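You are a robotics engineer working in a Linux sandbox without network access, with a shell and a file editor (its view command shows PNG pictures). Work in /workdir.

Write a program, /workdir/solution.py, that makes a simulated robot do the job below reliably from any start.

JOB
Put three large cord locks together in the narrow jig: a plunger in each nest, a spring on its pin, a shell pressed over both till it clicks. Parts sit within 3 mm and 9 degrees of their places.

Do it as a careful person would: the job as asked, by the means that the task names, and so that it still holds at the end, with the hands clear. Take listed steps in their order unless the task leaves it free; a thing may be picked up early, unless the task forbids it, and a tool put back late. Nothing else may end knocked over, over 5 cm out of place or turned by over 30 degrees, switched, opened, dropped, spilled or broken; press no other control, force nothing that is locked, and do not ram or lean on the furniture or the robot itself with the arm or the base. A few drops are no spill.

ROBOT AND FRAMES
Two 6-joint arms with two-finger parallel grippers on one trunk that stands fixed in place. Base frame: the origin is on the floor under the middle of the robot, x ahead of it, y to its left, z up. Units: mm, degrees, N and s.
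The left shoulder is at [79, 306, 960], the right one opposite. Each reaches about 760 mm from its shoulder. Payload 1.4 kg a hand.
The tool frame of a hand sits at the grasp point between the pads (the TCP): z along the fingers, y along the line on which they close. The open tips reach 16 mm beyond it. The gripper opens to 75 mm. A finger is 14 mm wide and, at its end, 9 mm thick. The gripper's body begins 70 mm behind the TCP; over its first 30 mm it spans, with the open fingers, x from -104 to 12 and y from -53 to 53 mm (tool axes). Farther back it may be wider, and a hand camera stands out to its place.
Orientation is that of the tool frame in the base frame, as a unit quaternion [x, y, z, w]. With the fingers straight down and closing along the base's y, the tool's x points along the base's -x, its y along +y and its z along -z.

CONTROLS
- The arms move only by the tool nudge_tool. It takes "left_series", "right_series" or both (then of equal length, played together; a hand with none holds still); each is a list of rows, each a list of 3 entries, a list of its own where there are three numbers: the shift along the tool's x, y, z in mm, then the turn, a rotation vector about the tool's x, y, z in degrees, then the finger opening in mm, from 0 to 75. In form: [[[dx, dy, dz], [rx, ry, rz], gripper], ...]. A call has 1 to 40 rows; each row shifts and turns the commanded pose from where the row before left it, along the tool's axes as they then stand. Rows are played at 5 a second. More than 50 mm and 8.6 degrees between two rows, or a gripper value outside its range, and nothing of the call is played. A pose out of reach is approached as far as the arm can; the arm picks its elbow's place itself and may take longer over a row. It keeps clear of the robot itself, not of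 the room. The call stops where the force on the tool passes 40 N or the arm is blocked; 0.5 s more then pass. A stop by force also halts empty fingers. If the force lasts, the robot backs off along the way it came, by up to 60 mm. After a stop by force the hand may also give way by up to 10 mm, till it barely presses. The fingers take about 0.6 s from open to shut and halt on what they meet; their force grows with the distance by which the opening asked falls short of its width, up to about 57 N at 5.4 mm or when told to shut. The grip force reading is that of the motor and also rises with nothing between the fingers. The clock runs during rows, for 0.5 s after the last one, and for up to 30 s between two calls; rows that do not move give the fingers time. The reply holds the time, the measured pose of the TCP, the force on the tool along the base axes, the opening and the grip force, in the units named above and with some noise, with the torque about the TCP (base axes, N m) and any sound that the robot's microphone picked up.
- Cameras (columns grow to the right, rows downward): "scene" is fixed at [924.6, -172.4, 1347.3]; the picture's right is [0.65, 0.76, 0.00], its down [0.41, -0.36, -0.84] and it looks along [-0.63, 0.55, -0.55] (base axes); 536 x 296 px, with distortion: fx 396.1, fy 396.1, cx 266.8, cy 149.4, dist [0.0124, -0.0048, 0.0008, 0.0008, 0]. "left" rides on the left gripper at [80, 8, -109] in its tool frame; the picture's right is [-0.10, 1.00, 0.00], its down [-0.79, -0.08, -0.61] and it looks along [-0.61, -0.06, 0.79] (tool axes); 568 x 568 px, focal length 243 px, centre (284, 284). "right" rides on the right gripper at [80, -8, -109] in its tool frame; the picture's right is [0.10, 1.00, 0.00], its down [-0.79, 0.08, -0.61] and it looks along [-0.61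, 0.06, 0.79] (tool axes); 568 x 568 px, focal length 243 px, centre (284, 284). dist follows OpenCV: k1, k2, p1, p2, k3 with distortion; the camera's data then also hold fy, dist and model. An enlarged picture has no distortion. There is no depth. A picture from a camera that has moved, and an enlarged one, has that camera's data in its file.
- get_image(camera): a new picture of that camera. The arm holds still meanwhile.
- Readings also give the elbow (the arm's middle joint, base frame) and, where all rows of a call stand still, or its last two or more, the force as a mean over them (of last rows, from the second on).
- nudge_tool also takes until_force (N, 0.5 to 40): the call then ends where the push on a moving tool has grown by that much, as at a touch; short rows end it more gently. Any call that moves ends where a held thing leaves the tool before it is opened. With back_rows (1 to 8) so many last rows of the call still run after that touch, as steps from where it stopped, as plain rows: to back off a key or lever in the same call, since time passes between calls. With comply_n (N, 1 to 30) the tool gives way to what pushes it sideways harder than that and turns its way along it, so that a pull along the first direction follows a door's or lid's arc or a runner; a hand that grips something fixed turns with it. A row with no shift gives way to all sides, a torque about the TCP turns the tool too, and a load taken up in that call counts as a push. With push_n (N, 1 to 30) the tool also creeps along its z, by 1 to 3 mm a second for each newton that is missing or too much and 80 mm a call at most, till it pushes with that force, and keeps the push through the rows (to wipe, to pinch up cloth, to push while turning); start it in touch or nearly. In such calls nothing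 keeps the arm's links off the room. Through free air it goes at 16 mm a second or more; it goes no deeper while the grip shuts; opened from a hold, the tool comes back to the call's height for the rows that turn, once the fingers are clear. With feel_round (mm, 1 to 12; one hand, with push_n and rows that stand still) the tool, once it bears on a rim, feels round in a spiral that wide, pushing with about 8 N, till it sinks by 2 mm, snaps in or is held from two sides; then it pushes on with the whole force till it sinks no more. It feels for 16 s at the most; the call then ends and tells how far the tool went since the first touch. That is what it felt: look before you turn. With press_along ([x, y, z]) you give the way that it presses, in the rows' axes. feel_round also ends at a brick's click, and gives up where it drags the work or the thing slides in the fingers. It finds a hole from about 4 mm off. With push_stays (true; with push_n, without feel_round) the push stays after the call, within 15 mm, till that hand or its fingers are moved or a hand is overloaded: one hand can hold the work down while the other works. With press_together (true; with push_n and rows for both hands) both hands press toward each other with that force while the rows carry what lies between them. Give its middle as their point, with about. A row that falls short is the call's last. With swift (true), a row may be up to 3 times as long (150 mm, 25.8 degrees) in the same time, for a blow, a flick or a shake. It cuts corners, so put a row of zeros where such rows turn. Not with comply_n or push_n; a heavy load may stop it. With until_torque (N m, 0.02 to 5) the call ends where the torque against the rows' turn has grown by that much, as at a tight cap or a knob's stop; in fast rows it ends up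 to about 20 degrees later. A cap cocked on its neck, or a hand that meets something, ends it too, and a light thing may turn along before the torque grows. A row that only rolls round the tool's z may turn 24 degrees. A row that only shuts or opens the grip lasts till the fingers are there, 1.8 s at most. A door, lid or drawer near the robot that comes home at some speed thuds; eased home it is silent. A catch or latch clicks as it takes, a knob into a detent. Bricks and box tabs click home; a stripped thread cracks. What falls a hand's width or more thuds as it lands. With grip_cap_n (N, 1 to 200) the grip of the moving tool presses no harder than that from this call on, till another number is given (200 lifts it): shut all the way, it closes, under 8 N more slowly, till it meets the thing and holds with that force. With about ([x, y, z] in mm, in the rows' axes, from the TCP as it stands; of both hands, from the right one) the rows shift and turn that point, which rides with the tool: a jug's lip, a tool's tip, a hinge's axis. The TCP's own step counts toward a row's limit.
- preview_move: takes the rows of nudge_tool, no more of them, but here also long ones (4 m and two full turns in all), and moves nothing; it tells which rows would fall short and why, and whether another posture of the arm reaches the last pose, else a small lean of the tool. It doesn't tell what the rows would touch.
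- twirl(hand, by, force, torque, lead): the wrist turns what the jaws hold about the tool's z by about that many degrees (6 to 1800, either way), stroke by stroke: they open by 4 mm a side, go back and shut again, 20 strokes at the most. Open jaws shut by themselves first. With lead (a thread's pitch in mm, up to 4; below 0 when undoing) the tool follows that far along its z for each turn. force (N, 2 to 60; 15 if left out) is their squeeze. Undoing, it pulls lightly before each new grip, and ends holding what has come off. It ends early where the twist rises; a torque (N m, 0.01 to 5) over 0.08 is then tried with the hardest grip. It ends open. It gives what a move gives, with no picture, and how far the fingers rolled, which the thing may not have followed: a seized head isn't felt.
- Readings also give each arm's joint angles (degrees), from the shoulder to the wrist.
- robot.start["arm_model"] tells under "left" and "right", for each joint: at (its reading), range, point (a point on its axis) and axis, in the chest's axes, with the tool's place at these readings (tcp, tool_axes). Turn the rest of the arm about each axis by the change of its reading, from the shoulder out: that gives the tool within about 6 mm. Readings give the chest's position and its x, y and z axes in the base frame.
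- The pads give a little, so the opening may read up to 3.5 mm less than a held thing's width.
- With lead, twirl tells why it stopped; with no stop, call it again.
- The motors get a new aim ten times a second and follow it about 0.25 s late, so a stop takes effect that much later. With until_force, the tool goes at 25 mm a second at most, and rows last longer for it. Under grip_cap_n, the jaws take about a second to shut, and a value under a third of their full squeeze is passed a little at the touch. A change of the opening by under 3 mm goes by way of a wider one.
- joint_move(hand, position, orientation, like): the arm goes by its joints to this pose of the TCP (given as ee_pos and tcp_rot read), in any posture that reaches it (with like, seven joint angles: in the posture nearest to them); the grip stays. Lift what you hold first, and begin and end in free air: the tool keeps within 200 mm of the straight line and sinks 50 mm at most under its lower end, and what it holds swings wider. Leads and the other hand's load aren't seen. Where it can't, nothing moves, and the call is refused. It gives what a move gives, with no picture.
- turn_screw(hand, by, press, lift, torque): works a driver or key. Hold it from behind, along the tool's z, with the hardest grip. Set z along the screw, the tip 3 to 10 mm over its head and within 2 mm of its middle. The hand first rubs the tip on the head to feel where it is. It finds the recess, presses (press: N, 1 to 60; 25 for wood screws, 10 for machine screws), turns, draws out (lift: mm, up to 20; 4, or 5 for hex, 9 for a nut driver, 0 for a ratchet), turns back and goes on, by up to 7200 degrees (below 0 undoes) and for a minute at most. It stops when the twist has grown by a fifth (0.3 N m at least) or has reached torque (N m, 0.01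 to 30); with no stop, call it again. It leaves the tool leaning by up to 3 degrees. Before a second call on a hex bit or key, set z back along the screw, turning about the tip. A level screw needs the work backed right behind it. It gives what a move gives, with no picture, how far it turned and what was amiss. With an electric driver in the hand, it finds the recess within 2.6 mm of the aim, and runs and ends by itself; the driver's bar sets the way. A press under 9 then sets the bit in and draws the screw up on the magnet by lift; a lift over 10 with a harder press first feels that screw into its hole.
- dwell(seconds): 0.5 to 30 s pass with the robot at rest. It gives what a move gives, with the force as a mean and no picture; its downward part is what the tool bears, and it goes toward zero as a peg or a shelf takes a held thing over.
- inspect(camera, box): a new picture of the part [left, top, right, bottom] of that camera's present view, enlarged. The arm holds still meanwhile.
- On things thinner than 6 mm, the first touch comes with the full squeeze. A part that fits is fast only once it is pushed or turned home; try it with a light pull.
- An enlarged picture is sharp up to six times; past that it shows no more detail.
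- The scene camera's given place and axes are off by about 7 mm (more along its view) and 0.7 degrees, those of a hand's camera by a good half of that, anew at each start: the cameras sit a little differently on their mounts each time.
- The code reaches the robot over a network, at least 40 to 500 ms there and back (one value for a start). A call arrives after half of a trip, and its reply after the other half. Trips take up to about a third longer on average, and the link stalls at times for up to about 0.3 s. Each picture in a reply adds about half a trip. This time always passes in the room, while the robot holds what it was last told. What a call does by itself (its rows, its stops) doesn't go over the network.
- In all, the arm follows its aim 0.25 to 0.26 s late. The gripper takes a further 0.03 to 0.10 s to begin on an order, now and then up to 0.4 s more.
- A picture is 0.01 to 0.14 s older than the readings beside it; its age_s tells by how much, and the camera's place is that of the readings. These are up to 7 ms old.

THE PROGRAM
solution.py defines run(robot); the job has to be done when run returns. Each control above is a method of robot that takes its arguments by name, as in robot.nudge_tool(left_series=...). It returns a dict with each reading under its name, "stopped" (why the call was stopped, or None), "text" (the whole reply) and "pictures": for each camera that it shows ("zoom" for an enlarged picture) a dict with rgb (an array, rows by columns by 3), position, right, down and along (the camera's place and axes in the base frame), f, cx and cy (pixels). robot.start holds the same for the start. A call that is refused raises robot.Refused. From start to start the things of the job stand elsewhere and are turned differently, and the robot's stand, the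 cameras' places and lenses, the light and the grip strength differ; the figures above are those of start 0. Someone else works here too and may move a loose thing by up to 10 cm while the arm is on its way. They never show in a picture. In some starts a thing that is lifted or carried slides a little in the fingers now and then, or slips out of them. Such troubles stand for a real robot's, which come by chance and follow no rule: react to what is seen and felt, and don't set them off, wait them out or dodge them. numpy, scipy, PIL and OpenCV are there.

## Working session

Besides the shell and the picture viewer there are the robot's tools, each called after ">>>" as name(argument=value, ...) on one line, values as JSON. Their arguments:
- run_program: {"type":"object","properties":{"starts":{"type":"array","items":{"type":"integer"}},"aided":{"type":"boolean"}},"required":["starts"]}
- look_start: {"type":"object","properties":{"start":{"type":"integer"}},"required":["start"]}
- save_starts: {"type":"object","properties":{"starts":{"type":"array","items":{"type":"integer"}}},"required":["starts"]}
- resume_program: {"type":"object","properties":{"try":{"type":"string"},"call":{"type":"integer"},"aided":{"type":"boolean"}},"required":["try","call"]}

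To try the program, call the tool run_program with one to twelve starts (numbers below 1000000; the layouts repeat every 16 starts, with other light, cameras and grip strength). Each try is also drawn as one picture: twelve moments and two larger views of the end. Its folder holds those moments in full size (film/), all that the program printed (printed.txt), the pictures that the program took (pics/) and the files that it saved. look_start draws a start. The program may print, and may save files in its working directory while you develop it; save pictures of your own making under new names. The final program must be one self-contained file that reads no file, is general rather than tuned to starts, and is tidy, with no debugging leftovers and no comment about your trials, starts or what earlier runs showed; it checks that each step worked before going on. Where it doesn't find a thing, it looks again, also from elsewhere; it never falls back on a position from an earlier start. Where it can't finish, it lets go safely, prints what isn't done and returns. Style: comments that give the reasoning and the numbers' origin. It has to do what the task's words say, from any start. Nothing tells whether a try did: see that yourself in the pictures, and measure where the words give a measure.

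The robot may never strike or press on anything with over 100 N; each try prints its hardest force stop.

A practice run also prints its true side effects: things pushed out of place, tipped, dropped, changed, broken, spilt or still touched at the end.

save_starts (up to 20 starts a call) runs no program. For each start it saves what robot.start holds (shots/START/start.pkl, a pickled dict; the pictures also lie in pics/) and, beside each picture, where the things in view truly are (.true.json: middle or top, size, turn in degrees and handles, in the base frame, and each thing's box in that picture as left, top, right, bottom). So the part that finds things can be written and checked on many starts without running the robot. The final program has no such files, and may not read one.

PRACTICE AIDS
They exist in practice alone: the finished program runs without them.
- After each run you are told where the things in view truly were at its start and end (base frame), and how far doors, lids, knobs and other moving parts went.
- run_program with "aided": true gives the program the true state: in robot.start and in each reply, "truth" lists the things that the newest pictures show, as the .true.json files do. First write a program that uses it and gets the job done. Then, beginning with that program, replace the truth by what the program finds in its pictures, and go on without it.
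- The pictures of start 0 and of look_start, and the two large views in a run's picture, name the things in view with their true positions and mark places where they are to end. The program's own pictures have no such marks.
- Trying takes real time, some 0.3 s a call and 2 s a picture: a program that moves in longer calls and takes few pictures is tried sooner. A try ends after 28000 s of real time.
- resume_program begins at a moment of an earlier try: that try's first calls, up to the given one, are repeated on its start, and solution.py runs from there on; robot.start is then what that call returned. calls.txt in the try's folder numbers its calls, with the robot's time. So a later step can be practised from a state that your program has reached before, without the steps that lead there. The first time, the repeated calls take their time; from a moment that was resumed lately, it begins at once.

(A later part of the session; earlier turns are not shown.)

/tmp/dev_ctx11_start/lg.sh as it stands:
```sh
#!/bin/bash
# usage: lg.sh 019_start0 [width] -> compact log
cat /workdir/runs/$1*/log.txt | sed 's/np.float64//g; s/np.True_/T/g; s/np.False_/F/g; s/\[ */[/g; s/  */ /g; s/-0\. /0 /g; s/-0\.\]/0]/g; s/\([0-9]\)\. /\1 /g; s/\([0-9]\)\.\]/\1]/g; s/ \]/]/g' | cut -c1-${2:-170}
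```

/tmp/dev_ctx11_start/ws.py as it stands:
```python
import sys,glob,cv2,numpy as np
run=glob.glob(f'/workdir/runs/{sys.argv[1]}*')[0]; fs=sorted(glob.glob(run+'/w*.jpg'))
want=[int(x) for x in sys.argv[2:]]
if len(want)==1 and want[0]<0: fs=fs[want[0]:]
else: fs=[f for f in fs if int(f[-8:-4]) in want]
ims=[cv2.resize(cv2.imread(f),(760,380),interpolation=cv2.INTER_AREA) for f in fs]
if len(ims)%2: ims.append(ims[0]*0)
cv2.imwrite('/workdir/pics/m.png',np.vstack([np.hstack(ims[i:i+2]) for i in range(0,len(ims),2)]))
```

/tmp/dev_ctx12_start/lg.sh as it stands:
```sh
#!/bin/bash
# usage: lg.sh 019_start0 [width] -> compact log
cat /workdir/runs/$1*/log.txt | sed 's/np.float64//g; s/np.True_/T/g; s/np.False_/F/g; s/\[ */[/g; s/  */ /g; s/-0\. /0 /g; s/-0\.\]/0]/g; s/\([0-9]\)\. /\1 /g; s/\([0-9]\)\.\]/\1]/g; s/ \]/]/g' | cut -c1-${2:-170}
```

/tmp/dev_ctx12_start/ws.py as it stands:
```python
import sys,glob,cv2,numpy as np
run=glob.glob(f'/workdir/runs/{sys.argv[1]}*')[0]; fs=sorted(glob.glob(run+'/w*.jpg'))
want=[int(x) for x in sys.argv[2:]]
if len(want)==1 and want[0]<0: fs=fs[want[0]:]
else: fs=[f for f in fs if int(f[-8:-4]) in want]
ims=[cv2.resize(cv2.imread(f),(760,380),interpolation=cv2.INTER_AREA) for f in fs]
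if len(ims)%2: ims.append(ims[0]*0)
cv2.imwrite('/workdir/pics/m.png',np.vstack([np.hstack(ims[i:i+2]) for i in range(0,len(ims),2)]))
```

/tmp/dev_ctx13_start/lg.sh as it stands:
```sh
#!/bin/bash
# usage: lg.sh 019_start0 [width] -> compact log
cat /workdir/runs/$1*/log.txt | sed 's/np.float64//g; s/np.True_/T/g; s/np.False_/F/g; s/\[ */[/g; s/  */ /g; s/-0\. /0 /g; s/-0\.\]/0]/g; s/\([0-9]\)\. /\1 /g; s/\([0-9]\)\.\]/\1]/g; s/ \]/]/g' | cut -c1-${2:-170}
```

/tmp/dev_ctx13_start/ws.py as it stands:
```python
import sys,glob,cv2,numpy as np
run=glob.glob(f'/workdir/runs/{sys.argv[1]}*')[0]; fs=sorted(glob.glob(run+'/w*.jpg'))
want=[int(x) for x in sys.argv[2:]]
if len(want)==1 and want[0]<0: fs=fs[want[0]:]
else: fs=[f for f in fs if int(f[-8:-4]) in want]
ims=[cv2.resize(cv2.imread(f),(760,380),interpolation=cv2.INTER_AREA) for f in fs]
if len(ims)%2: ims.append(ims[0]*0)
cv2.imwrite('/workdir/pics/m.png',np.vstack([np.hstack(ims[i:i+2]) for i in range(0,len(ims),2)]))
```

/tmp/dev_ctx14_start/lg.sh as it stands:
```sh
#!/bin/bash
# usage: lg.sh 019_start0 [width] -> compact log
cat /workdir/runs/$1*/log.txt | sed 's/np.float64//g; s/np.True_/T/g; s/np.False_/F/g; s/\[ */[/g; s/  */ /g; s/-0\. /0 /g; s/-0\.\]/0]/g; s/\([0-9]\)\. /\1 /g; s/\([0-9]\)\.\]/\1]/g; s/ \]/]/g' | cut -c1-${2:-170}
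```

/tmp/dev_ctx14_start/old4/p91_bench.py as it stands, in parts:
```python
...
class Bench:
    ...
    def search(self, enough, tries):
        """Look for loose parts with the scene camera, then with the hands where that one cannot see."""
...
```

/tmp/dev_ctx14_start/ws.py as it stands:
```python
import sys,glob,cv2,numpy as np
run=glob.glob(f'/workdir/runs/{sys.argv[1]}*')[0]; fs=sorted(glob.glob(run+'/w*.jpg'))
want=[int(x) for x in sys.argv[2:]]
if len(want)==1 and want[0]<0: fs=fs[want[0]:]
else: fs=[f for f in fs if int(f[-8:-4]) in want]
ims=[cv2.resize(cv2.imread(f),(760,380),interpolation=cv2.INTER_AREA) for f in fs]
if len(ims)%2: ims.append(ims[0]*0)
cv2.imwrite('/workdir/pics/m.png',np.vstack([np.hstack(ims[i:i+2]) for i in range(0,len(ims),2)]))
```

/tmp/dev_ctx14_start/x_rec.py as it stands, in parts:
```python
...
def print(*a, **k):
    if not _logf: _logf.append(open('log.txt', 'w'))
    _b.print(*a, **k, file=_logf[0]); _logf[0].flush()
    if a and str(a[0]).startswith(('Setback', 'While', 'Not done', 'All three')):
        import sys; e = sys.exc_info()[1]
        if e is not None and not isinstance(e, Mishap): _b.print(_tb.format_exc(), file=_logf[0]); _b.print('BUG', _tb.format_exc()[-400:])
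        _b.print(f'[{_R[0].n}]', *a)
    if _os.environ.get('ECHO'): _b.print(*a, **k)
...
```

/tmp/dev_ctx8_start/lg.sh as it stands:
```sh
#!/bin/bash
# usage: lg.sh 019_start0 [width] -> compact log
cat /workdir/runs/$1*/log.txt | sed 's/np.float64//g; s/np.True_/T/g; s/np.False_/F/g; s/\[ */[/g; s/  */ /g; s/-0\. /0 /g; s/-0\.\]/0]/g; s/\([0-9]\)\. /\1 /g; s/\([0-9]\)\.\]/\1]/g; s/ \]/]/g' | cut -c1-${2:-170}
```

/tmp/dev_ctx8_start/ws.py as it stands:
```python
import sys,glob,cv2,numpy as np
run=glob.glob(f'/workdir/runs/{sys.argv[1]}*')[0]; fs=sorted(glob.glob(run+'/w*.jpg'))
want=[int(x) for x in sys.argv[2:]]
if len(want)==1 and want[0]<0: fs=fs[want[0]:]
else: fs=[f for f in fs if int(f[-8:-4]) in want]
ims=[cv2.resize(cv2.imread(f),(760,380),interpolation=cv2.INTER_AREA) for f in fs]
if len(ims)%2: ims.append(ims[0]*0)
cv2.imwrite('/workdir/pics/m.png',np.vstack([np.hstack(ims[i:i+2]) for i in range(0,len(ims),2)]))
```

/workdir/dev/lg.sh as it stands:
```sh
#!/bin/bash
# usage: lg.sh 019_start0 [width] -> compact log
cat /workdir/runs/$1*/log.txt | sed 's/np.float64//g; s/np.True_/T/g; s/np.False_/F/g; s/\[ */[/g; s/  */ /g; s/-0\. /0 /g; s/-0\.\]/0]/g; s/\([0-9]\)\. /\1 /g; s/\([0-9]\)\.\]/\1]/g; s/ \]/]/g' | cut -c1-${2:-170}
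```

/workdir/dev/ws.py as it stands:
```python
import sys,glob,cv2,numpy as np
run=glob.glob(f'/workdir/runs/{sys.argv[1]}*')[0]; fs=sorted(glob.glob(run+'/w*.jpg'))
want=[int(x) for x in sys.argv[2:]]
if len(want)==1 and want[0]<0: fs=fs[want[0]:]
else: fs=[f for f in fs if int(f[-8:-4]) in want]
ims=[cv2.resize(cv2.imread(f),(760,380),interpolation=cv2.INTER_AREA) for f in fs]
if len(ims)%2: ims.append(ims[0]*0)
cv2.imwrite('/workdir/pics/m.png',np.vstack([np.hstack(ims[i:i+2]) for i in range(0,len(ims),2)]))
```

View /workdir/pics/m.png

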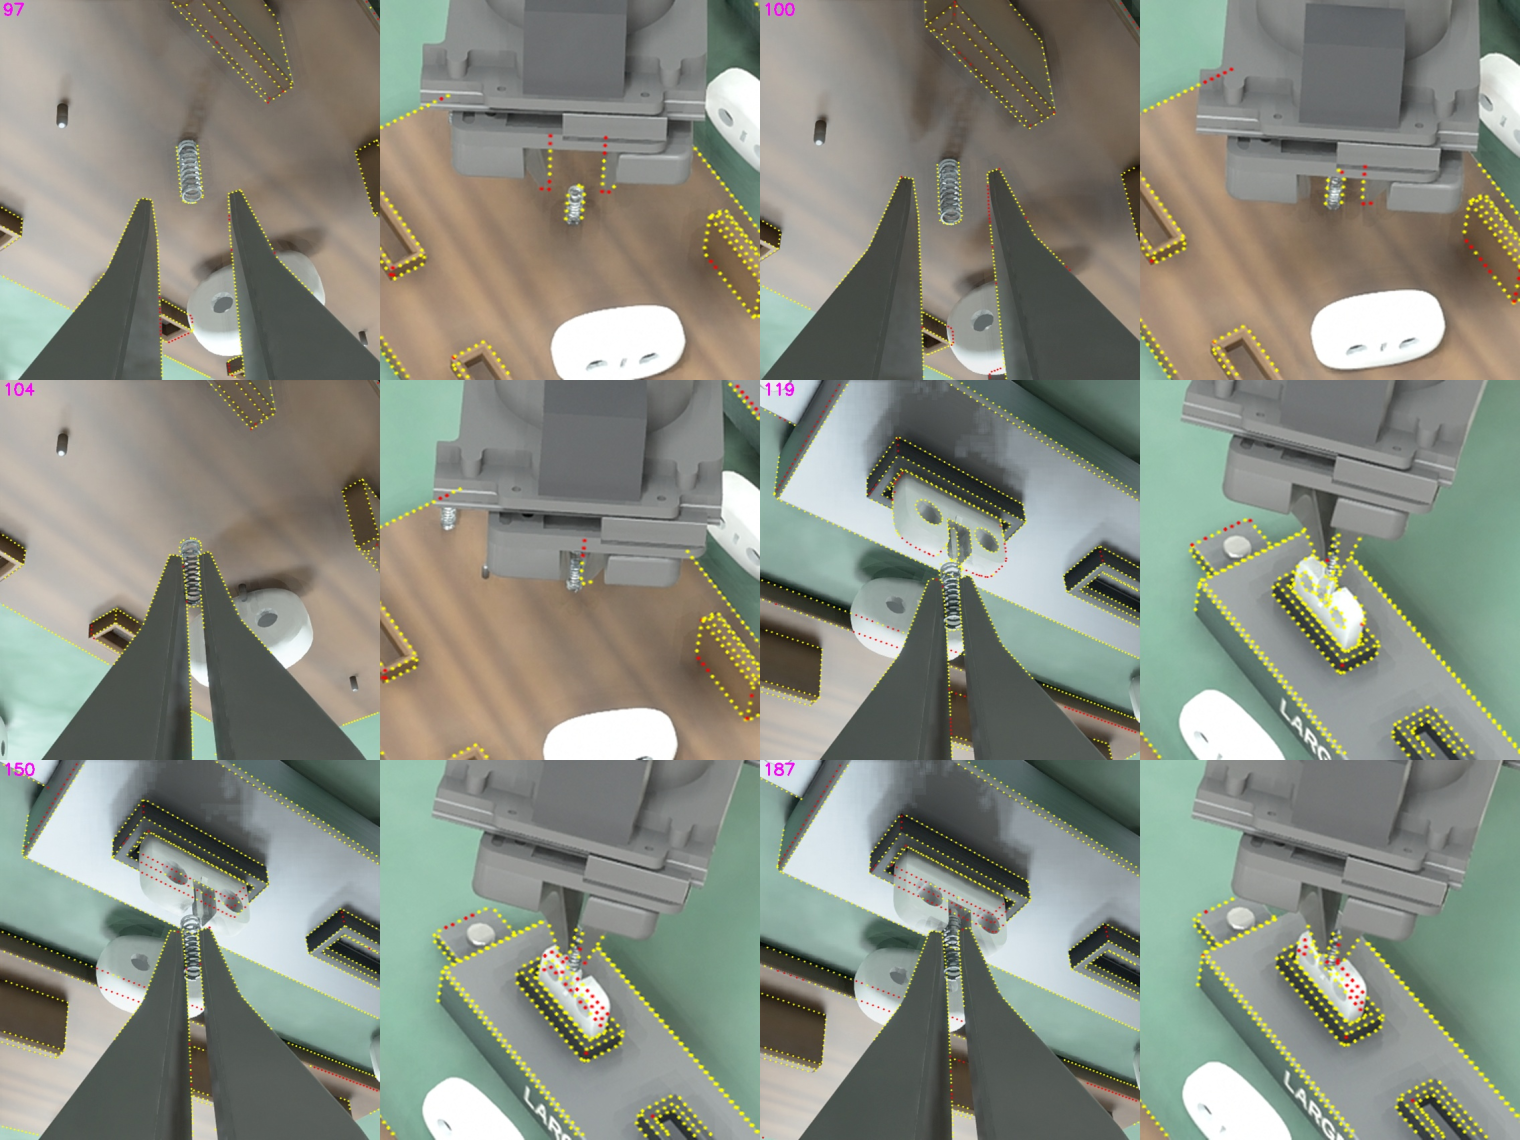

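```bash
cd /workdir/dev; cat > spr.py <<'E'
import sys,re,subprocess,glob
for run in sorted(glob.glob('/workdir/runs/03[2-9]*')+glob.glob('/workdir/runs/04*')):
    name=run.split('/')[-1]
    L=subprocess.run(['./lg.sh',name,'200'],capture_output=True,text=True).stdout.split('\n')
    out=[]; top=None; on=False; sl=[]
    for i,l in enumerate(L):
        if l.startswith(' target'): tilt=re.search(r'tilt (\d+)',l).group(1); sl=[]
        m=re.search(r'\| sp \[(\S+) (\S+) (\S+)\]',l)
        if m and l.startswith(' obs'): sl.append(round((float(m[1])**2+float(m[3])**2)**.5*(1 if float(m[3])>0 else -1),1))
        if l.startswith(' at 12.3'): top=re.search(r'F(-?\d+)',l).group(1); on=True
        elif l.startswith(' at 5.0') and on:
            m=re.search(r'miss \[(\S+) (\S+) (\S+) ',l); F=re.search(r'F(-?\d+)',l).group(1)
            res='B' if 'BLOCKED' in L[i+1] else ('ON' if "'spring'" in next((x for x in L[i:] if x.startswith(' examine')),'') else 'LOST')
            print(name,'tilt',tilt,m.groups(),'F',top,'->',F,res,sl); sl=[]; on=False
E
python spr.py
```

```text
034_start53 tilt 54 ('0.2', '-0.1', '-0.3') F 1 -> 2 ON []
034_start53 tilt 45 ('0.2', '-0.5', '-1.2') F 1 -> 1 ON [0.8]
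034_start53 tilt 38 ('1.5', '1', '0') F 2 -> 2 ON [0.9]
034_start60 tilt 33 ('-0.1', '-0.3', '0.5') F 0 -> 2 ON []
034_start60 tilt 44 ('-0.2', '-0.6', '0.7') F 2 -> 1 ON []
034_start60 tilt 38 ('0.8', '4.6', '5.2') F 1 -> 5 B []
034_start60 tilt 38 ('1.1', '3', '4.5') F 0 -> 4 B []
034_start60 tilt 38 ('-0.3', '-0.5', '-0.6') F 0 -> 1 ON []
035_start41 tilt 18 ('0.3', '0', '0.5') F 0 -> -0 ON [0.9]
035_start41 tilt 30 ('1.5', '0.4', '0.2') F 1 -> 1 ON []
035_start41 tilt 42 ('3.8', '1.7', '2.8') F 1 -> 4 B []
035_start41 tilt 42 ('0.9', '0', '0.7') F 0 -> 2 ON []
035_start43 tilt 19 ('-1.1', '-0.8', '1.1') F 0 -> 2 ON [-0.8, 1.3]
035_start43 tilt 25 ('0.2', '-0.6', '0') F 1 -> 2 ON []
035_start43 tilt 22 ('0.1', '-0.1', '-1.1') F -0 -> 1 ON []
036_start39 tilt 33 ('-0.2', '0.3', '-0.5') F 2 -> 2 ON []
036_start39 tilt 24 ('-0.4', '0', '0.9') F 1 -> 1 ON [1.1]
036_start39 tilt 27 ('0.2', '0.7', '0') F 1 -> 1 ON [-4.4, 0.8, -1.1, 0.8]
036_start42 tilt 48 ('0.4', '-0.4', '-0.1') F 2 -> 2 ON []
036_start42 tilt 36 ('-0.1', '0', '0.3') F 0 -> 0 ON []
036_start42 tilt 45 ('1', '1.5', '-0.4') F 1 -> 2 ON [-3.0, 1.9]
037_start33 tilt 19 ('0', '0.4', '2.3') F 0 -> 2 B []
037_start33 tilt 19 ('0.1', '0.1', '4.4') F 1 -> 6 B []
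037_start33 tilt 19 ('1.3', '0.6', '4.4') F -0 -> 5 B []
037_start33 tilt 19 ('-0.5', '-0.3', '4.2') F -0 -> 6 B []
037_start33 tilt 19 ('0.2', '-0.9', '3.1') F 0 -> 3 B []
037_start33 tilt 19 ('-1', '0.2', '-0.5') F 0 -> 1 ON [-1.6]
037_start33 tilt 24 ('-0.5', '-0.4', '0.6') F 1 -> 1 ON []
037_start33 tilt 35 ('0.1', '0', '0.4') F 1 -> 0 ON [-0.6, 0.2]
037_start34 tilt 18 ('-0.1', '-0.3', '3.9') F 1 -> 8 B [0.9]
037_start34 tilt 18 ('-0.4', '-0.6', '-0.4') F 1 -> 1 ON []
037_start34 tilt 29 ('1.7', '0.7', '2') F 1 -> 4 LOST [2.1, -1.6, 5.1, -3.8, 1.9]
037_start34 tilt 44 ('0.5', '1.1', '0.4') F 2 -> 2 ON [1.1, 0.9, 0.6]
037_start34 tilt 31 ('-0.9', '-0.3', '-1.5') F 1 -> 2 ON [0.1]
```

```bash
cd /workdir/dev; python ws.py 037_start34 262 266 269 276 280 286
```

```text
(no output)
```

View /workdir/pics/m.png

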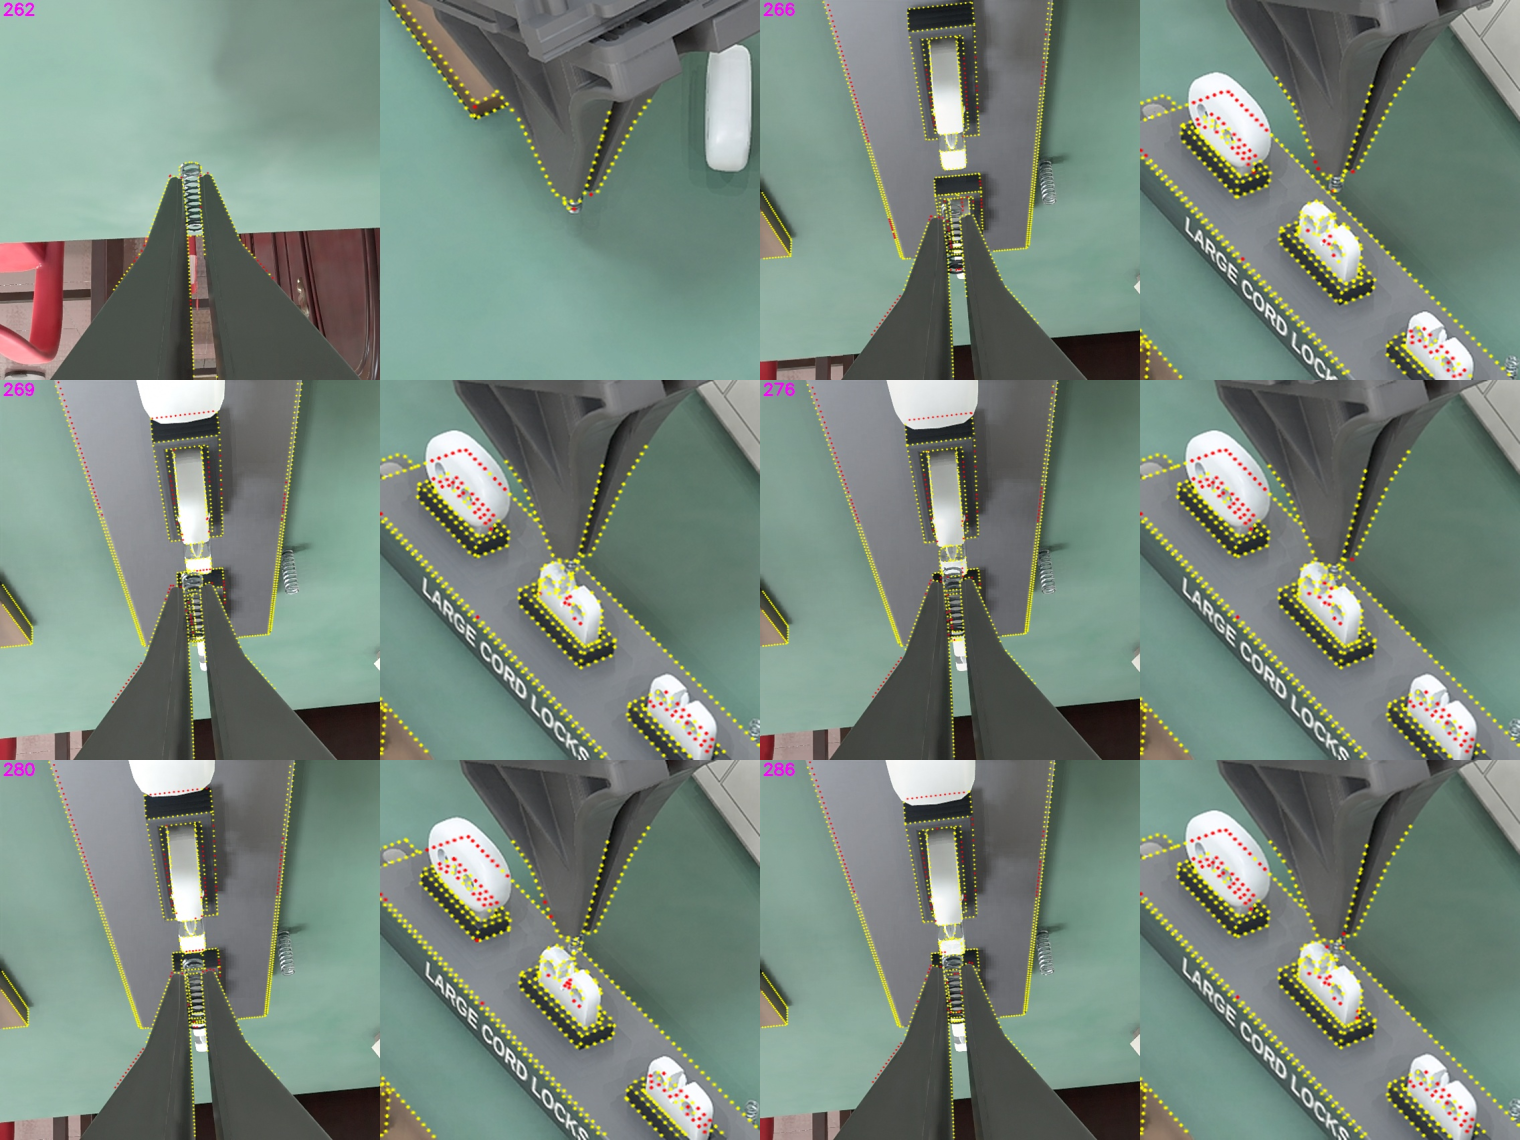

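```bash
cd /workdir/dev; pgrep -af dump.py; ls; wc -l p[0-9]*_*.py; cat p92_job.py
```

```text
5712 timeout 1500 python dump.py 037_start33 200
5714 timeout 1500 python dump.py 037_start34 300
bench.pkl
br.sh
c1.pkl
c2.pkl
c4.pkl
c5.pkl
c7.pkl
cal1.py
cal2.py
cal3.py
cal4.py
cal5.py
cal6.py
cal7.py
dump.py
e1.py
e10.py
e11.py
e12.py
e13.py
e2.py
e20.py
e21.py
e22.py
e23.py
e24.py
e25.py
e3.py
e30.py
e31.py
e32.py
e4.py
e4b.py
e4base.py
e5.py
e6.py
e7.py
e8.py
e9.py
ed.py
env.py
gp_022_start0.pkl
gp_022_start8.pkl
ins.py
jigs.pkl
lg.sh
lib0.py
mk.sh
mont.py
mv_014.pkl
mv_015_start0.pkl
mv_015_start1.pkl
o0.txt
o8.txt
old
old2
old3
old4
old5
p1_geom.py
p2_shape.py
p3_models.py
p4_fit.py
p5_kin.py
p6_arm.py
p7_space.py
p8_find.py
p90_plan.py
p91_bench.py
p92_job.py
prof
rp.py
slack.pkl
slim_022_start0.pkl
slim_022_start8.pkl
snap.py
spr.py
t1.py
t10.py
t11.py
t12.py
t13.py
t14.py
t2.py
t20.py
t21.py
t22.py
t23.py
t24.py
t3.py
t30.py
t31.py
t32.py
t33.py
t34.py
t35.py
t36.py
t37.py
t4.py
t40.py
t41.py
t42.py
t43.py
t44.py
t45.py
t46.py
t47.py
t48.py
t49.py
t5.py
t50.py
t51.py
t6.py
t60.py
t61.py
t62.py
t63.py
t64.py
t65.py
t66.py
t67.py
t68.py
t69.py
t69m.py
t7.py
t70.py
t71.py
t72.py
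t73.py
t74.py
t75.py
t76.py
t8.py
t9.py
tools.py
truth.pkl
u1.py
u2.py
u2s.py
u3.py
u4.py
u5.py
u6.py
u7.py
u8.py
u9.py
v1.py
v10.py
v11.py
v12.py
v13.py
v14.py
v15.py
v2.py
v3.py
v4.py
v5.py
v6.py
v7.py
v8.py
v9.py
vw_014.pkl
vw_015_start0.pkl
vw_015_start1.pkl
worlds.pkl
ws.py
wz.py
x_bot.py
x_bot_down.py
x_exp.py
x_rec.py
    93 p1_geom.py
    91 p2_shape.py
   213 p3_models.py
   373 p4_fit.py
    96 p5_kin.py
   341 p6_arm.py
   142 p7_space.py
   246 p8_find.py
   290 p90_plan.py
   356 p91_bench.py
   455 p92_job.py
  2696 total


# ----------------------------------------------------------------------------
# Taking and placing.
# ----------------------------------------------------------------------------
# Where a part pauses on its way down: mm over its place, and how far its lower end may be off there
# (x, y, z in mm, then degrees). Just before it enters, the limits are about half of what the chamfers
# take up. Once it is in, only its height counts. No step is long enough to press hard if it is blocked.
ANY = np.inf
STAGES = {
    PLUNGER: [(10.0, (1.5, 1.2, 1.5, 2.0, 2.5, 2.0)), (1.0, (3.0, 3.0, 3.2, 8, 8, 8))],
    SPRING: [(12.3, (1.2, 1.2, 1.5, 3.0, 3.0, ANY)), (SPRING.drop, (2.5, 2.5, 2.0, 12, 12, ANY))],
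    SHELL: [(27.4, (1.5, 1.2, 1.5, 2.0, 2.5, 1.5)), (19.0, (2.5, 2.0, 2.5, 4, 4, 3)),
            (11.5, (ANY, ANY, 2.0, ANY, ANY, ANY)), (4.0, (ANY, ANY, 3.0, ANY, ANY, ANY))],
}
# Where to try, in mm outward and sideways. A spring finds its pin from 1.3 mm off; a shell finds its
# plunger from 0.9 mm across the jig and 2.5 mm along it. A hand that touches gives way outward
# by itself, so it is better to err inward.
SEARCH = (-0.5, 0), (-1.5, 0), (0.5, 0), (-0.5, 0), (-2.5, 0), (-0.5, -1.2), (-0.5, 1.2), (1.5, 0)
# A shell clicks at 4 to 8 N.
PUSHES = 10, 16, 22


def lowest(T, shape):
    return apply(T, shape.corners)[:, 2].min()


def highest(T, shape):
    return apply(T, shape.corners)[:, 2].max()


class Job:
    def __init__(self, robot):
        self.bench = Bench(robot)
        self.order = [(kind, nest) for nest in NESTS for kind in KINDS]
        self.setbacks = collections.Counter()    # by nest
        self.nest = self.planner = None       # of the present step
        self.arm = self.held = None           # the arm at work, and the part in its hand
        self.hold = None                      # where a standing spring was when the fingers shut on it
        self.offers = 0                       # how often that part has been brought to its nest
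        self.failed = []                      # grasps that came to nothing: the arm and the tool's pose

    # --- Guiding the hand by eye --------------------------------------------
    def expect(self, body, shaken):
        """Allow for how a body may have moved since the last look."""
        if body is self.held and self.hold is not None:
            # Between the fingers too little of it shows to tell its tilt. It only slides along itself.
            cov = spread([0.4, 0.05, 0.4], 0.1)
            cov[:3, :3] += np.outer(self.hold[:3, 2], self.hold[:3, 2]) * 2 ** 2
            body.reset(self.hold @ shift(0, 0, miss(self.hold, body.local)[2]), cov)
        elif body is self.held:
            # It may slide and turn between the pads. Held by its round ends, it may also roll between them.
            cov, thin = spread([0.4, 0.03, 0.4], [0.1, 1.5, 0.1]), body.local[:3, 1]
            cov[3:, 3:] += np.outer(thin, thin) * (0.5 * DEG * (body.kind is not SPRING)) ** 2
            body.reset(body.local, body.cov + cov * (1 + shaken) ** 2)
        else:
            body.loosen([0.15, 0.15, 0.03], [0.3, 0.3, 0.01 if body.kind is SPRING else 0.5])

    def watch(self, bodies, shaken=False):
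        """Look with the hand's camera and the scene camera, and fit the hand and these bodies anew.

        Returns the hand's view. `shaken` allows for a carry since the last look.
        """
        bench, arm, held = self.bench, self.arm, self.held
        if held and arm.empty:
            raise Mishap(f'the {held.kind.name} is no longer in the hand')
        middle = np.mean([apply(arm.tool.T, FINGER_TIP * Z)] + [b.T[:3, 3] for b in bodies], 0)
        own, scene = views = arm.look(middle, 45), bench.scene.look(middle, 40)
        for body in bodies:
            self.expect(body, shaken)
        seen = bench.locate(arm, views, 2 + 2 * shaken, bodies)
        if held in bodies and (support := seen[own, held] or 0) < 0.7:
            frames = [arm.tool.T] + [held.T] * int(held.kind is not SPRING and abs(held.local[1, 1]) < 0.5)
            share, T = max((seek_in_plane(views, held.kind, held.T, frame, 10, 48, bench.besides(held))
                            for frame in frames), key=lambda found: found[0])
            # Against the white leaflet a spring shows poorly wherever it is thought to be.
            if share > max(support + 0.2 * (held.kind is SPRING), 0.6):
                held.reset(inv(arm.tool.T) @ T, spread([1, 0.3, 1], [1, 3, 1]))
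                if self.hold is not None and (np.abs(miss(self.hold, held.local)) > (3, 3, 9, 15, 15, ANY)).any():
                    self.hold = None
                self.expect(held, False)
                seen = bench.locate(arm, views, 0, bodies)
        for body in bodies:
            results = [seen[view, body] for view in views]
            if not any(results) and (body is held or results != [None, None]):
                bench.unsure |= {body.nest} - {None}
                raise Mishap(f'the {body.kind.name} is not where it should be')
        return own

    def approach(self, goal, point, axes, stages, leeway, pace, look):
        """Bring a point of the hand down in stages to goal(height), and check it by eye at each.

        At the first stage it tries till it is within a leeway across the arm's plane. If it is out of
        bounds at a later one, it goes back up and returns False.
        """
        arm, key = self.arm, stages[:3][-1][0]

        def aim(height):
            return arm.raked(goal(key), point, height - key) if height > key else goal(height)

        def within(height, limits):
            frame = pose(axes(), apply(aim(height), point))
            actual = arm.tool.T @ inv(aim(height)) @ frame
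            if height < top:
                # What has come down a little too far was at least not blocked.
                actual[2, 3] = max(actual[2, 3], frame[2, 3])
            return np.abs(miss(frame, actual) / limits).max() < 1

        top, limits = stages[0]
        for attempt in range(8):
            arm.land(aim(top), point, leeway + (attempt == 0))
            look(0)
            # The joints' jitter is of the order of the limits, so these widen a little with each try.
            more = 1 + 0.12 * attempt
            if within(top, more * np.array(limits)) and abs(arm.aside(aim(top), point)) < more * leeway:
                break
        else:
            raise Mishap('the hand did not get to its place')
        for stage, (height, limits) in enumerate(stages[1:], 1):
            arm.descend(lambda above: aim(height + above), point, pace)
            look(stage)
            if not within(height, limits):
                arm.rise(top - height)
                return False
        return True

    def hover(self, tool, least):
        """Travel to at least so high over a pose, and as high as it takes to be 8 mm clear of all."""
        bench, arm = self.bench, self.arm
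        tools = np.array([shift(0, 0, least + more) @ tool for more in range(0, 50, 5)])
        clear = bench.space().hand(tools, hand_balls(round(arm.opening))).min(0)
        goal = tools[np.where([arm.solve(T)[1] > 2 * DEG for T in tools], clear, -99).argmax()]
        way = gap(goal, arm.tool.T)
        if norm(way[:2]) > 10 or not -10 < way[2] < 15 or norm(way[3:]) > 10 * DEG:
            bench.travel(arm, arm.joints(goal))
            bench.fix(arm)

    # --- Taking ---------------------------------------------------------------
    def grudge(self, arm, part, tools):
        """Further costs for grasps: where one has failed, other parts and other grasps go first."""
        costs = np.zeros(len(tools))
        for other, T in self.failed:
            if norm(apply(T, FINGER_TIP * Z) - part.T[:3, 3]) < 25:
                costs += 1 + 5 * (other is arm) * ((tools[:, :3, :3] * T[:3, :3]).sum((1, 2)) > 1 + 2 * np.cos(20 * DEG))
        return costs

    def confirm(self, part):
        """Identify a loose part anew, from close by and from two sides."""
        bench, arm = self.bench, self.arm
        bench.track()
        views = arm.look(part.T[:3, 3], 55), bench.scene.look(part.T[:3, 3], 40)
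        bench.locate(arm, views, 4)
        arm.sync()
        shown = [p.n / max(p.whole, 1) for p in (Probe(view, part, bench.things, 2, 3.0) for view in views)]
        if max(shown) < 0.4:
            # So little of it can only tell whether it is still as it was.
            part.reset(part.T, lying_spread(part.kind, part.T[:3, :3], 1.5, 4))
            if max(support or 0 for support in observe([(view, part, 2) for view in views], bench.things)) < 0.7:
                raise Mishap(f'the {part.kind.name} is hidden from both cameras')
            return part
        bench.parts.remove(part)
        found = identify(views[::1 if shown[0] > 0.7 * shown[1] else -1], part.T[:3, 3],
                         [SPRING] if part.kind is SPRING else [PLUNGER, SHELL], bench.levels, bench.things, part)
        if found is None:
            bench.ghosts.append(part)
            bench.stale = True
            raise Mishap(f'the {part.kind.name} does not lie where it was seen')
        bench.parts.append(found)
        observe([(view, found, 0) for view in views], bench.things)
        return found

    def reach_for(self, grasp):
        """Bring the open hand over a part. Returns how far the fingertips are to go below its top."""
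        part, self.arm = grasp.part, grasp.arm
        self.bench.introduce(self.arm)
        tool = part.T @ grasp.grip
        space = self.bench.space(without=[part], nest=part.nest)
        for play in (6.0, 4.5, grasp.play) if grasp.stroke is None else [grasp.play]:
            self.arm.opening = min(grasp.span + 2 * play, 75)
            if (space.hand(tool[None], hand_balls(grasp.span, play))[:, 0]
                    >= np.minimum(space.hand(tool[None], hand_balls(grasp.span, grasp.play))[:, 0], 4) - 0.01).all():
                break
        depth = highest(part.T, part.shape) - lowest(tool, finger_shape(self.arm.opening)) + 1.5
        self.hover(tool, depth + 20)
        return depth

    def fetch(self, kind, nest):
        """Take up a part for this step: a loose one, or the one that does not sit right in the nest."""
        bench, part = self.bench, self.bench.seated(kind, nest)
        if not part and not any(p.doubt < 5 for p in bench.loose(kind)):
            bench.review(8)
            if bench.unsure:
                return
        parts = [part] if part else bench.loose(kind)
        if not parts:
            raise Mishap(f'no {kind.name} was found')
        self.planner = Planner(bench, kind, nest)
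        if not part and self.planner.last.min() > 3 * REGRASP and (blocker := self.planner.blocker()):
            # This one is taken first, if only to be set down elsewhere.
            parts, kind = [blocker], blocker.kind
            self.planner = Planner(bench, kind, nest, parts)
        grasp = self.planner.grasp(parts, self.grudge)
        if grasp is None:
            bench.stale = True
            raise Mishap(f'no way was found to take a {kind.name}')
        attempt = grasp.arm, grasp.part.T @ grasp.grip
        try:
            self.reach_for(grasp)
            if not part:
                part = self.confirm(grasp.part)
                plan = self.planner.grasp([part], self.grudge) if part.kind is kind and not bench.stale else None
                if plan is None or plan.cost > grasp.cost + 2 + 8 * (len(parts) == 1):
                    return
                grasp = plan
            self.take(grasp)
        except Mishap:
            self.failed.append(attempt)
            bench.unsure |= {grasp.part.nest} - {None}
            raise

    def take(self, grasp):
        arm, part, kind = grasp.arm, grasp.part, grasp.part.kind
        depth = self.reach_for(grasp)

        def goal(height):
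            return shift(0, 0, height) @ part.T @ grasp.grip

        # The pads have 10 mm to catch the part with; a spring is only 5 wide.
        slack, play = 1.8 if kind is SPRING else 2.2, (arm.opening - grasp.span) / 2
        stages = [(depth + 2, (2.5, max(play - 2, 1), 2.5, 4, 5, 4)), (0, (slack, 1.8, 2.0, 3, 4, 3))]
        if not any(self.approach(goal, 12 * Z, lambda: goal(0)[:3, :3], stages, min(0.3 * play, 1.0), 1.5,
                                 lambda stage: self.watch([part])) for _ in range(3)):
            raise Mishap(f'the fingers did not get round the {kind.name}')
        if grasp.stroke is not None:
            self.bench.stale = True
            # A millimetre too deep makes 3 to 4 N.
            arm.slide(Z * (goal(0)[2, 3] - arm.tool.T[2, 3] - 1))
            arm.slide(grasp.stroke)
            arm.rise(20)
            return
        before = inv(arm.tool.T) @ part.T
        arm.grip(0)
        if arm.empty or arm.width > (grasp.span if grasp.rough else grasp.width) + 1.5:
            raise Mishap(f'the grip is not as wide as the {kind.name}')
        # The pads centre the part and square it up.
        if arm.width < grasp.width + 1.5:
            across = before[:3, :3] @ grasp.axis
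            before = pose(swing(across, Y * np.sign(across[1])) @ before[:3, :3], before[:3, 3])
        before[1, 3] = 0
        self.hold = before if kind is SPRING and abs(part.T[2, 2]) > 0.5 and not grasp.rough else None
        part.parent, self.held, self.offers = arm.tool, part, 0
        part.reset(before, spread([1.0, 0.2, 1.0], [1.0, 3.0, 1.0]) * (9 if grasp.rough else 1))
        if kind is SHELL and part.nest is not None and (
                part.clicked or miss(self.bench.seat(kind, part.nest), part.T)[2] < 4):
            self.press()
        else:
            part.nest, part.home = None, False
            arm.rise(depth + 12)
            self.watch([part], True)

    # --- Placing --------------------------------------------------------------
    def deliver(self):
        """Put the held part in its nest. If that cannot be done with this hold, set it down for another."""
        wanted = (self.held.kind, self.nest) in self.next_steps() and self.nest not in self.bench.unsure
        self.offers += 1
        if self.offers > 6:
            self.put_away()
            return
        target, final = self.planner.target(self.arm, self.held, 0 if wanted and self.offers <= 3 else np.inf)
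        if final:
            self.insert(target)
        else:
            self.set_down(target)

    def lower(self, place, stages, leeway, below=()):
        """Carry the held part to place() and bring it down there in stages.

        If it comes to rest on the way, the eyes may be a little off: the next tries are round about.
        """
        bench, arm, part, first = self.bench, self.arm, self.held, self.held.local

        def goal(height):
            return shift(offset + height * Z) @ place() @ inv(part.local)

        def look(stage):
            # In the plunger's notch a spring is too well hidden to be fitted.
            view = self.watch([part] * (part.kind is not SPRING) if stage else [*below, part], stage is None)
            if norm(miss(first, part.local)[3:]) > 9:
                raise Mishap(f'the {part.kind.name} has turned in the fingers')
            if part.kind is SHELL and below and not stage:
                if spring_shows(view, below[0], bench.besides(below[0])) is False:
                    bench.unsure.add(self.nest)
                    raise Mishap('the spring is not on its pin')

        offset = np.zeros(3)
        self.hover(goal(0), stages[0][0] + 14)
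        look(None)
        out = unit((place()[:3, 3] - arm.chain.points[0]) * [1, 1, 0])
        if part.kind is not SPRING:
            out = bench.jig.T[:3, 1] * np.copysign(1, bench.jig.T[:3, 1] @ out)
        for outward, sideways in SEARCH:
            offset = outward * out + sideways * np.cross(Z, out)
            foot = apply(inv(goal(0)), place()[:3, 3] + offset - part.kind.height(place()[:3, :3]) * Z)
            if self.approach(goal, foot, lambda: bench.jig.T[:3, :3], stages, leeway, 0.6, look):
                return
        raise Mishap(f'the {part.kind.name} did not go in')

    def insert(self, target):
        bench, part, kind, nest = self.bench, self.held, self.held.kind, self.nest
        twin = inv(bench.seat(kind, nest)) @ target
        bench.served.add((kind, nest))
        self.lower(lambda: bench.seat(kind, nest) @ twin, STAGES[kind], 0.45,
                   [] if kind is PLUNGER else [bench.seated(PLUNGER, nest)])
        part.nest = nest
        if kind is SHELL:
            self.press()
        else:
            self.let_go()
            bench.examine(nest, self.arm)

    def press(self):
        """Push the held shell down, harder step by step till it clicks, and let go."""
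        arm, shell = self.arm, self.held
        arm.sounds.clear()
        arm.slide(-Z * max(miss(self.bench.seat(SHELL, shell.nest), shell.T)[2] - 1.5, 0))
        push = 0
        for harder in PUSHES:
            if not shell.clicked and arm.load < PUSHES[-1] or not push:
                arm.bear_down(push, harder)
                push = harder
                shell.clicked |= any(word in sound for sound in arm.sounds for word in ('snap', 'click'))
        arm.bear_down(push, 0)
        self.let_go()
        self.bench.examine(shell.nest, arm)

    def set_down(self, target):
        part = self.held
        self.lower(lambda: target, [(5.0, (8, 8, 2.0, 3, 3, ANY))], 5.0)
        self.arm.slide(-Z * (lowest(part.T, part.shape) - TABLE - 0.3))
        self.let_go()
        self.confirm(part)

    def put_away(self):
        """Set down by touch what the hand holds, as it is, on the nearest free spot."""
        bench, arm = self.bench, self.arm
        base, tip = arm.chain.points[0], apply(arm.tool.T, FINGER_TIP * Z)
        tools = []
        for spot in bench.free_spots():
            turn = screw(Z, tip, heading(spot - base) - heading(tip - base))
            tools.append(shift(spot + 6 * Z - tip) @ turn @ arm.tool.T)
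        tools = np.array(tools)
        costs = tool_costs(arm, tools, round(arm.width + 1), bench.space(), bench.scene.node.T[:3, 3], 1.0)
        self.hover(tools[costs.argmin()], 40)
        while arm.load < TOUCH and lowest(arm.tool.T, finger_shape(arm.width)) > TABLE + 4:
            arm.slide(-2.5 * Z)
        self.let_go()
        bench.stale = True

    def let_go(self):
        arm, part = self.arm, self.held
        T = part.T
        self.bench.unsure |= {part.nest} - {None}
        part.parent = self.held = None
        part.reset(T, spread(1, 3))
        arm.grip(arm.width + 9)
        arm.rise(highest(T, part.shape) - lowest(arm.tool.T, finger_shape(arm.width)) + 14)

    # --- The whole job --------------------------------------------------------
    def recover(self):
        """Get the hand into free air after a mishap, and find out whether it still holds its part."""
        bench, arm, part = self.bench, self.arm, self.held
        if arm is None:
            return
        if part and part.nest is not None:
            self.let_go()
        elif not part and not arm.empty:
            arm.grip(arm.width + 6)
        arm.rise(max(TABLE + 60 - lowest(arm.tool.T, finger_shape(arm.width)), 0) + 15 * (part is not None))
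        if self.held and arm.empty:
            bench.parts.remove(part)
            bench.unsure |= bench.nests_near(part.T[:3, 3], 30)
            bench.stale, self.held = True, None
        elif self.held:
            self.offers += 1
            if self.offers <= 6:
                bench.fix(arm)
                self.watch([part], True)

    def undone(self):
        return [step for step in self.order if not (self.bench.seated(*step) and self.bench.seated(*step).home)]

    def next_steps(self):
        """The first open step of each nest, in order. A nest that keeps giving trouble waits, then is given up."""
        firsts = {}
        for kind, nest in self.undone():
            firsts.setdefault(nest, (kind, nest))
        return sorted((step for step in firsts.values() if self.setbacks[step[1]] < 20),
                      key=lambda step: self.setbacks[step[1]] // 5)

    def advance(self):
        """Do the next thing that is due. Returns False if there is none."""
        bench = self.bench
        if bench.leaflet is None:
            if self.setbacks[None] >= 3:
                return False
            bench.survey()
            self.order = best_order(bench)
        elif self.held:
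            self.deliver()
        elif bench.unsure:
            bench.examine(min(bench.unsure))
        elif bench.stale:
            bench.review(4)
        elif self.next_steps():
            kind, self.nest = self.next_steps()[0]
            self.fetch(kind, self.nest)
        else:
            return False
        return True

    def work(self):
        troubled = checked = False
        for _ in range(200):
            try:
                if troubled:
                    self.recover()
                troubled = False
                if not self.advance():
                    if checked:
                        return
                    self.bench.stale = checked = True
            except Exception as trouble:
                print('Setback:', trouble)
                troubled = True
                self.setbacks[self.nest] += 1
                if sum(self.setbacks.values()) > 60:
                    return

    def finish(self):
        """Leave both hands empty and out of the way, and tell what is not done."""
        for step in (self.recover, lambda: self.held and self.put_away(), self.bench.park):
            try:
                step()
            except Exception as trouble:
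                print('While clearing away:', trouble)
        for kind, nest in self.undone():
            print(f'Not done: the {kind.name} of nest {nest + 1}.')
        if not self.undone():
            print('All three cord locks are put together.')


def run(robot):
    job = Job(robot)
    job.work()
    job.finish()
```

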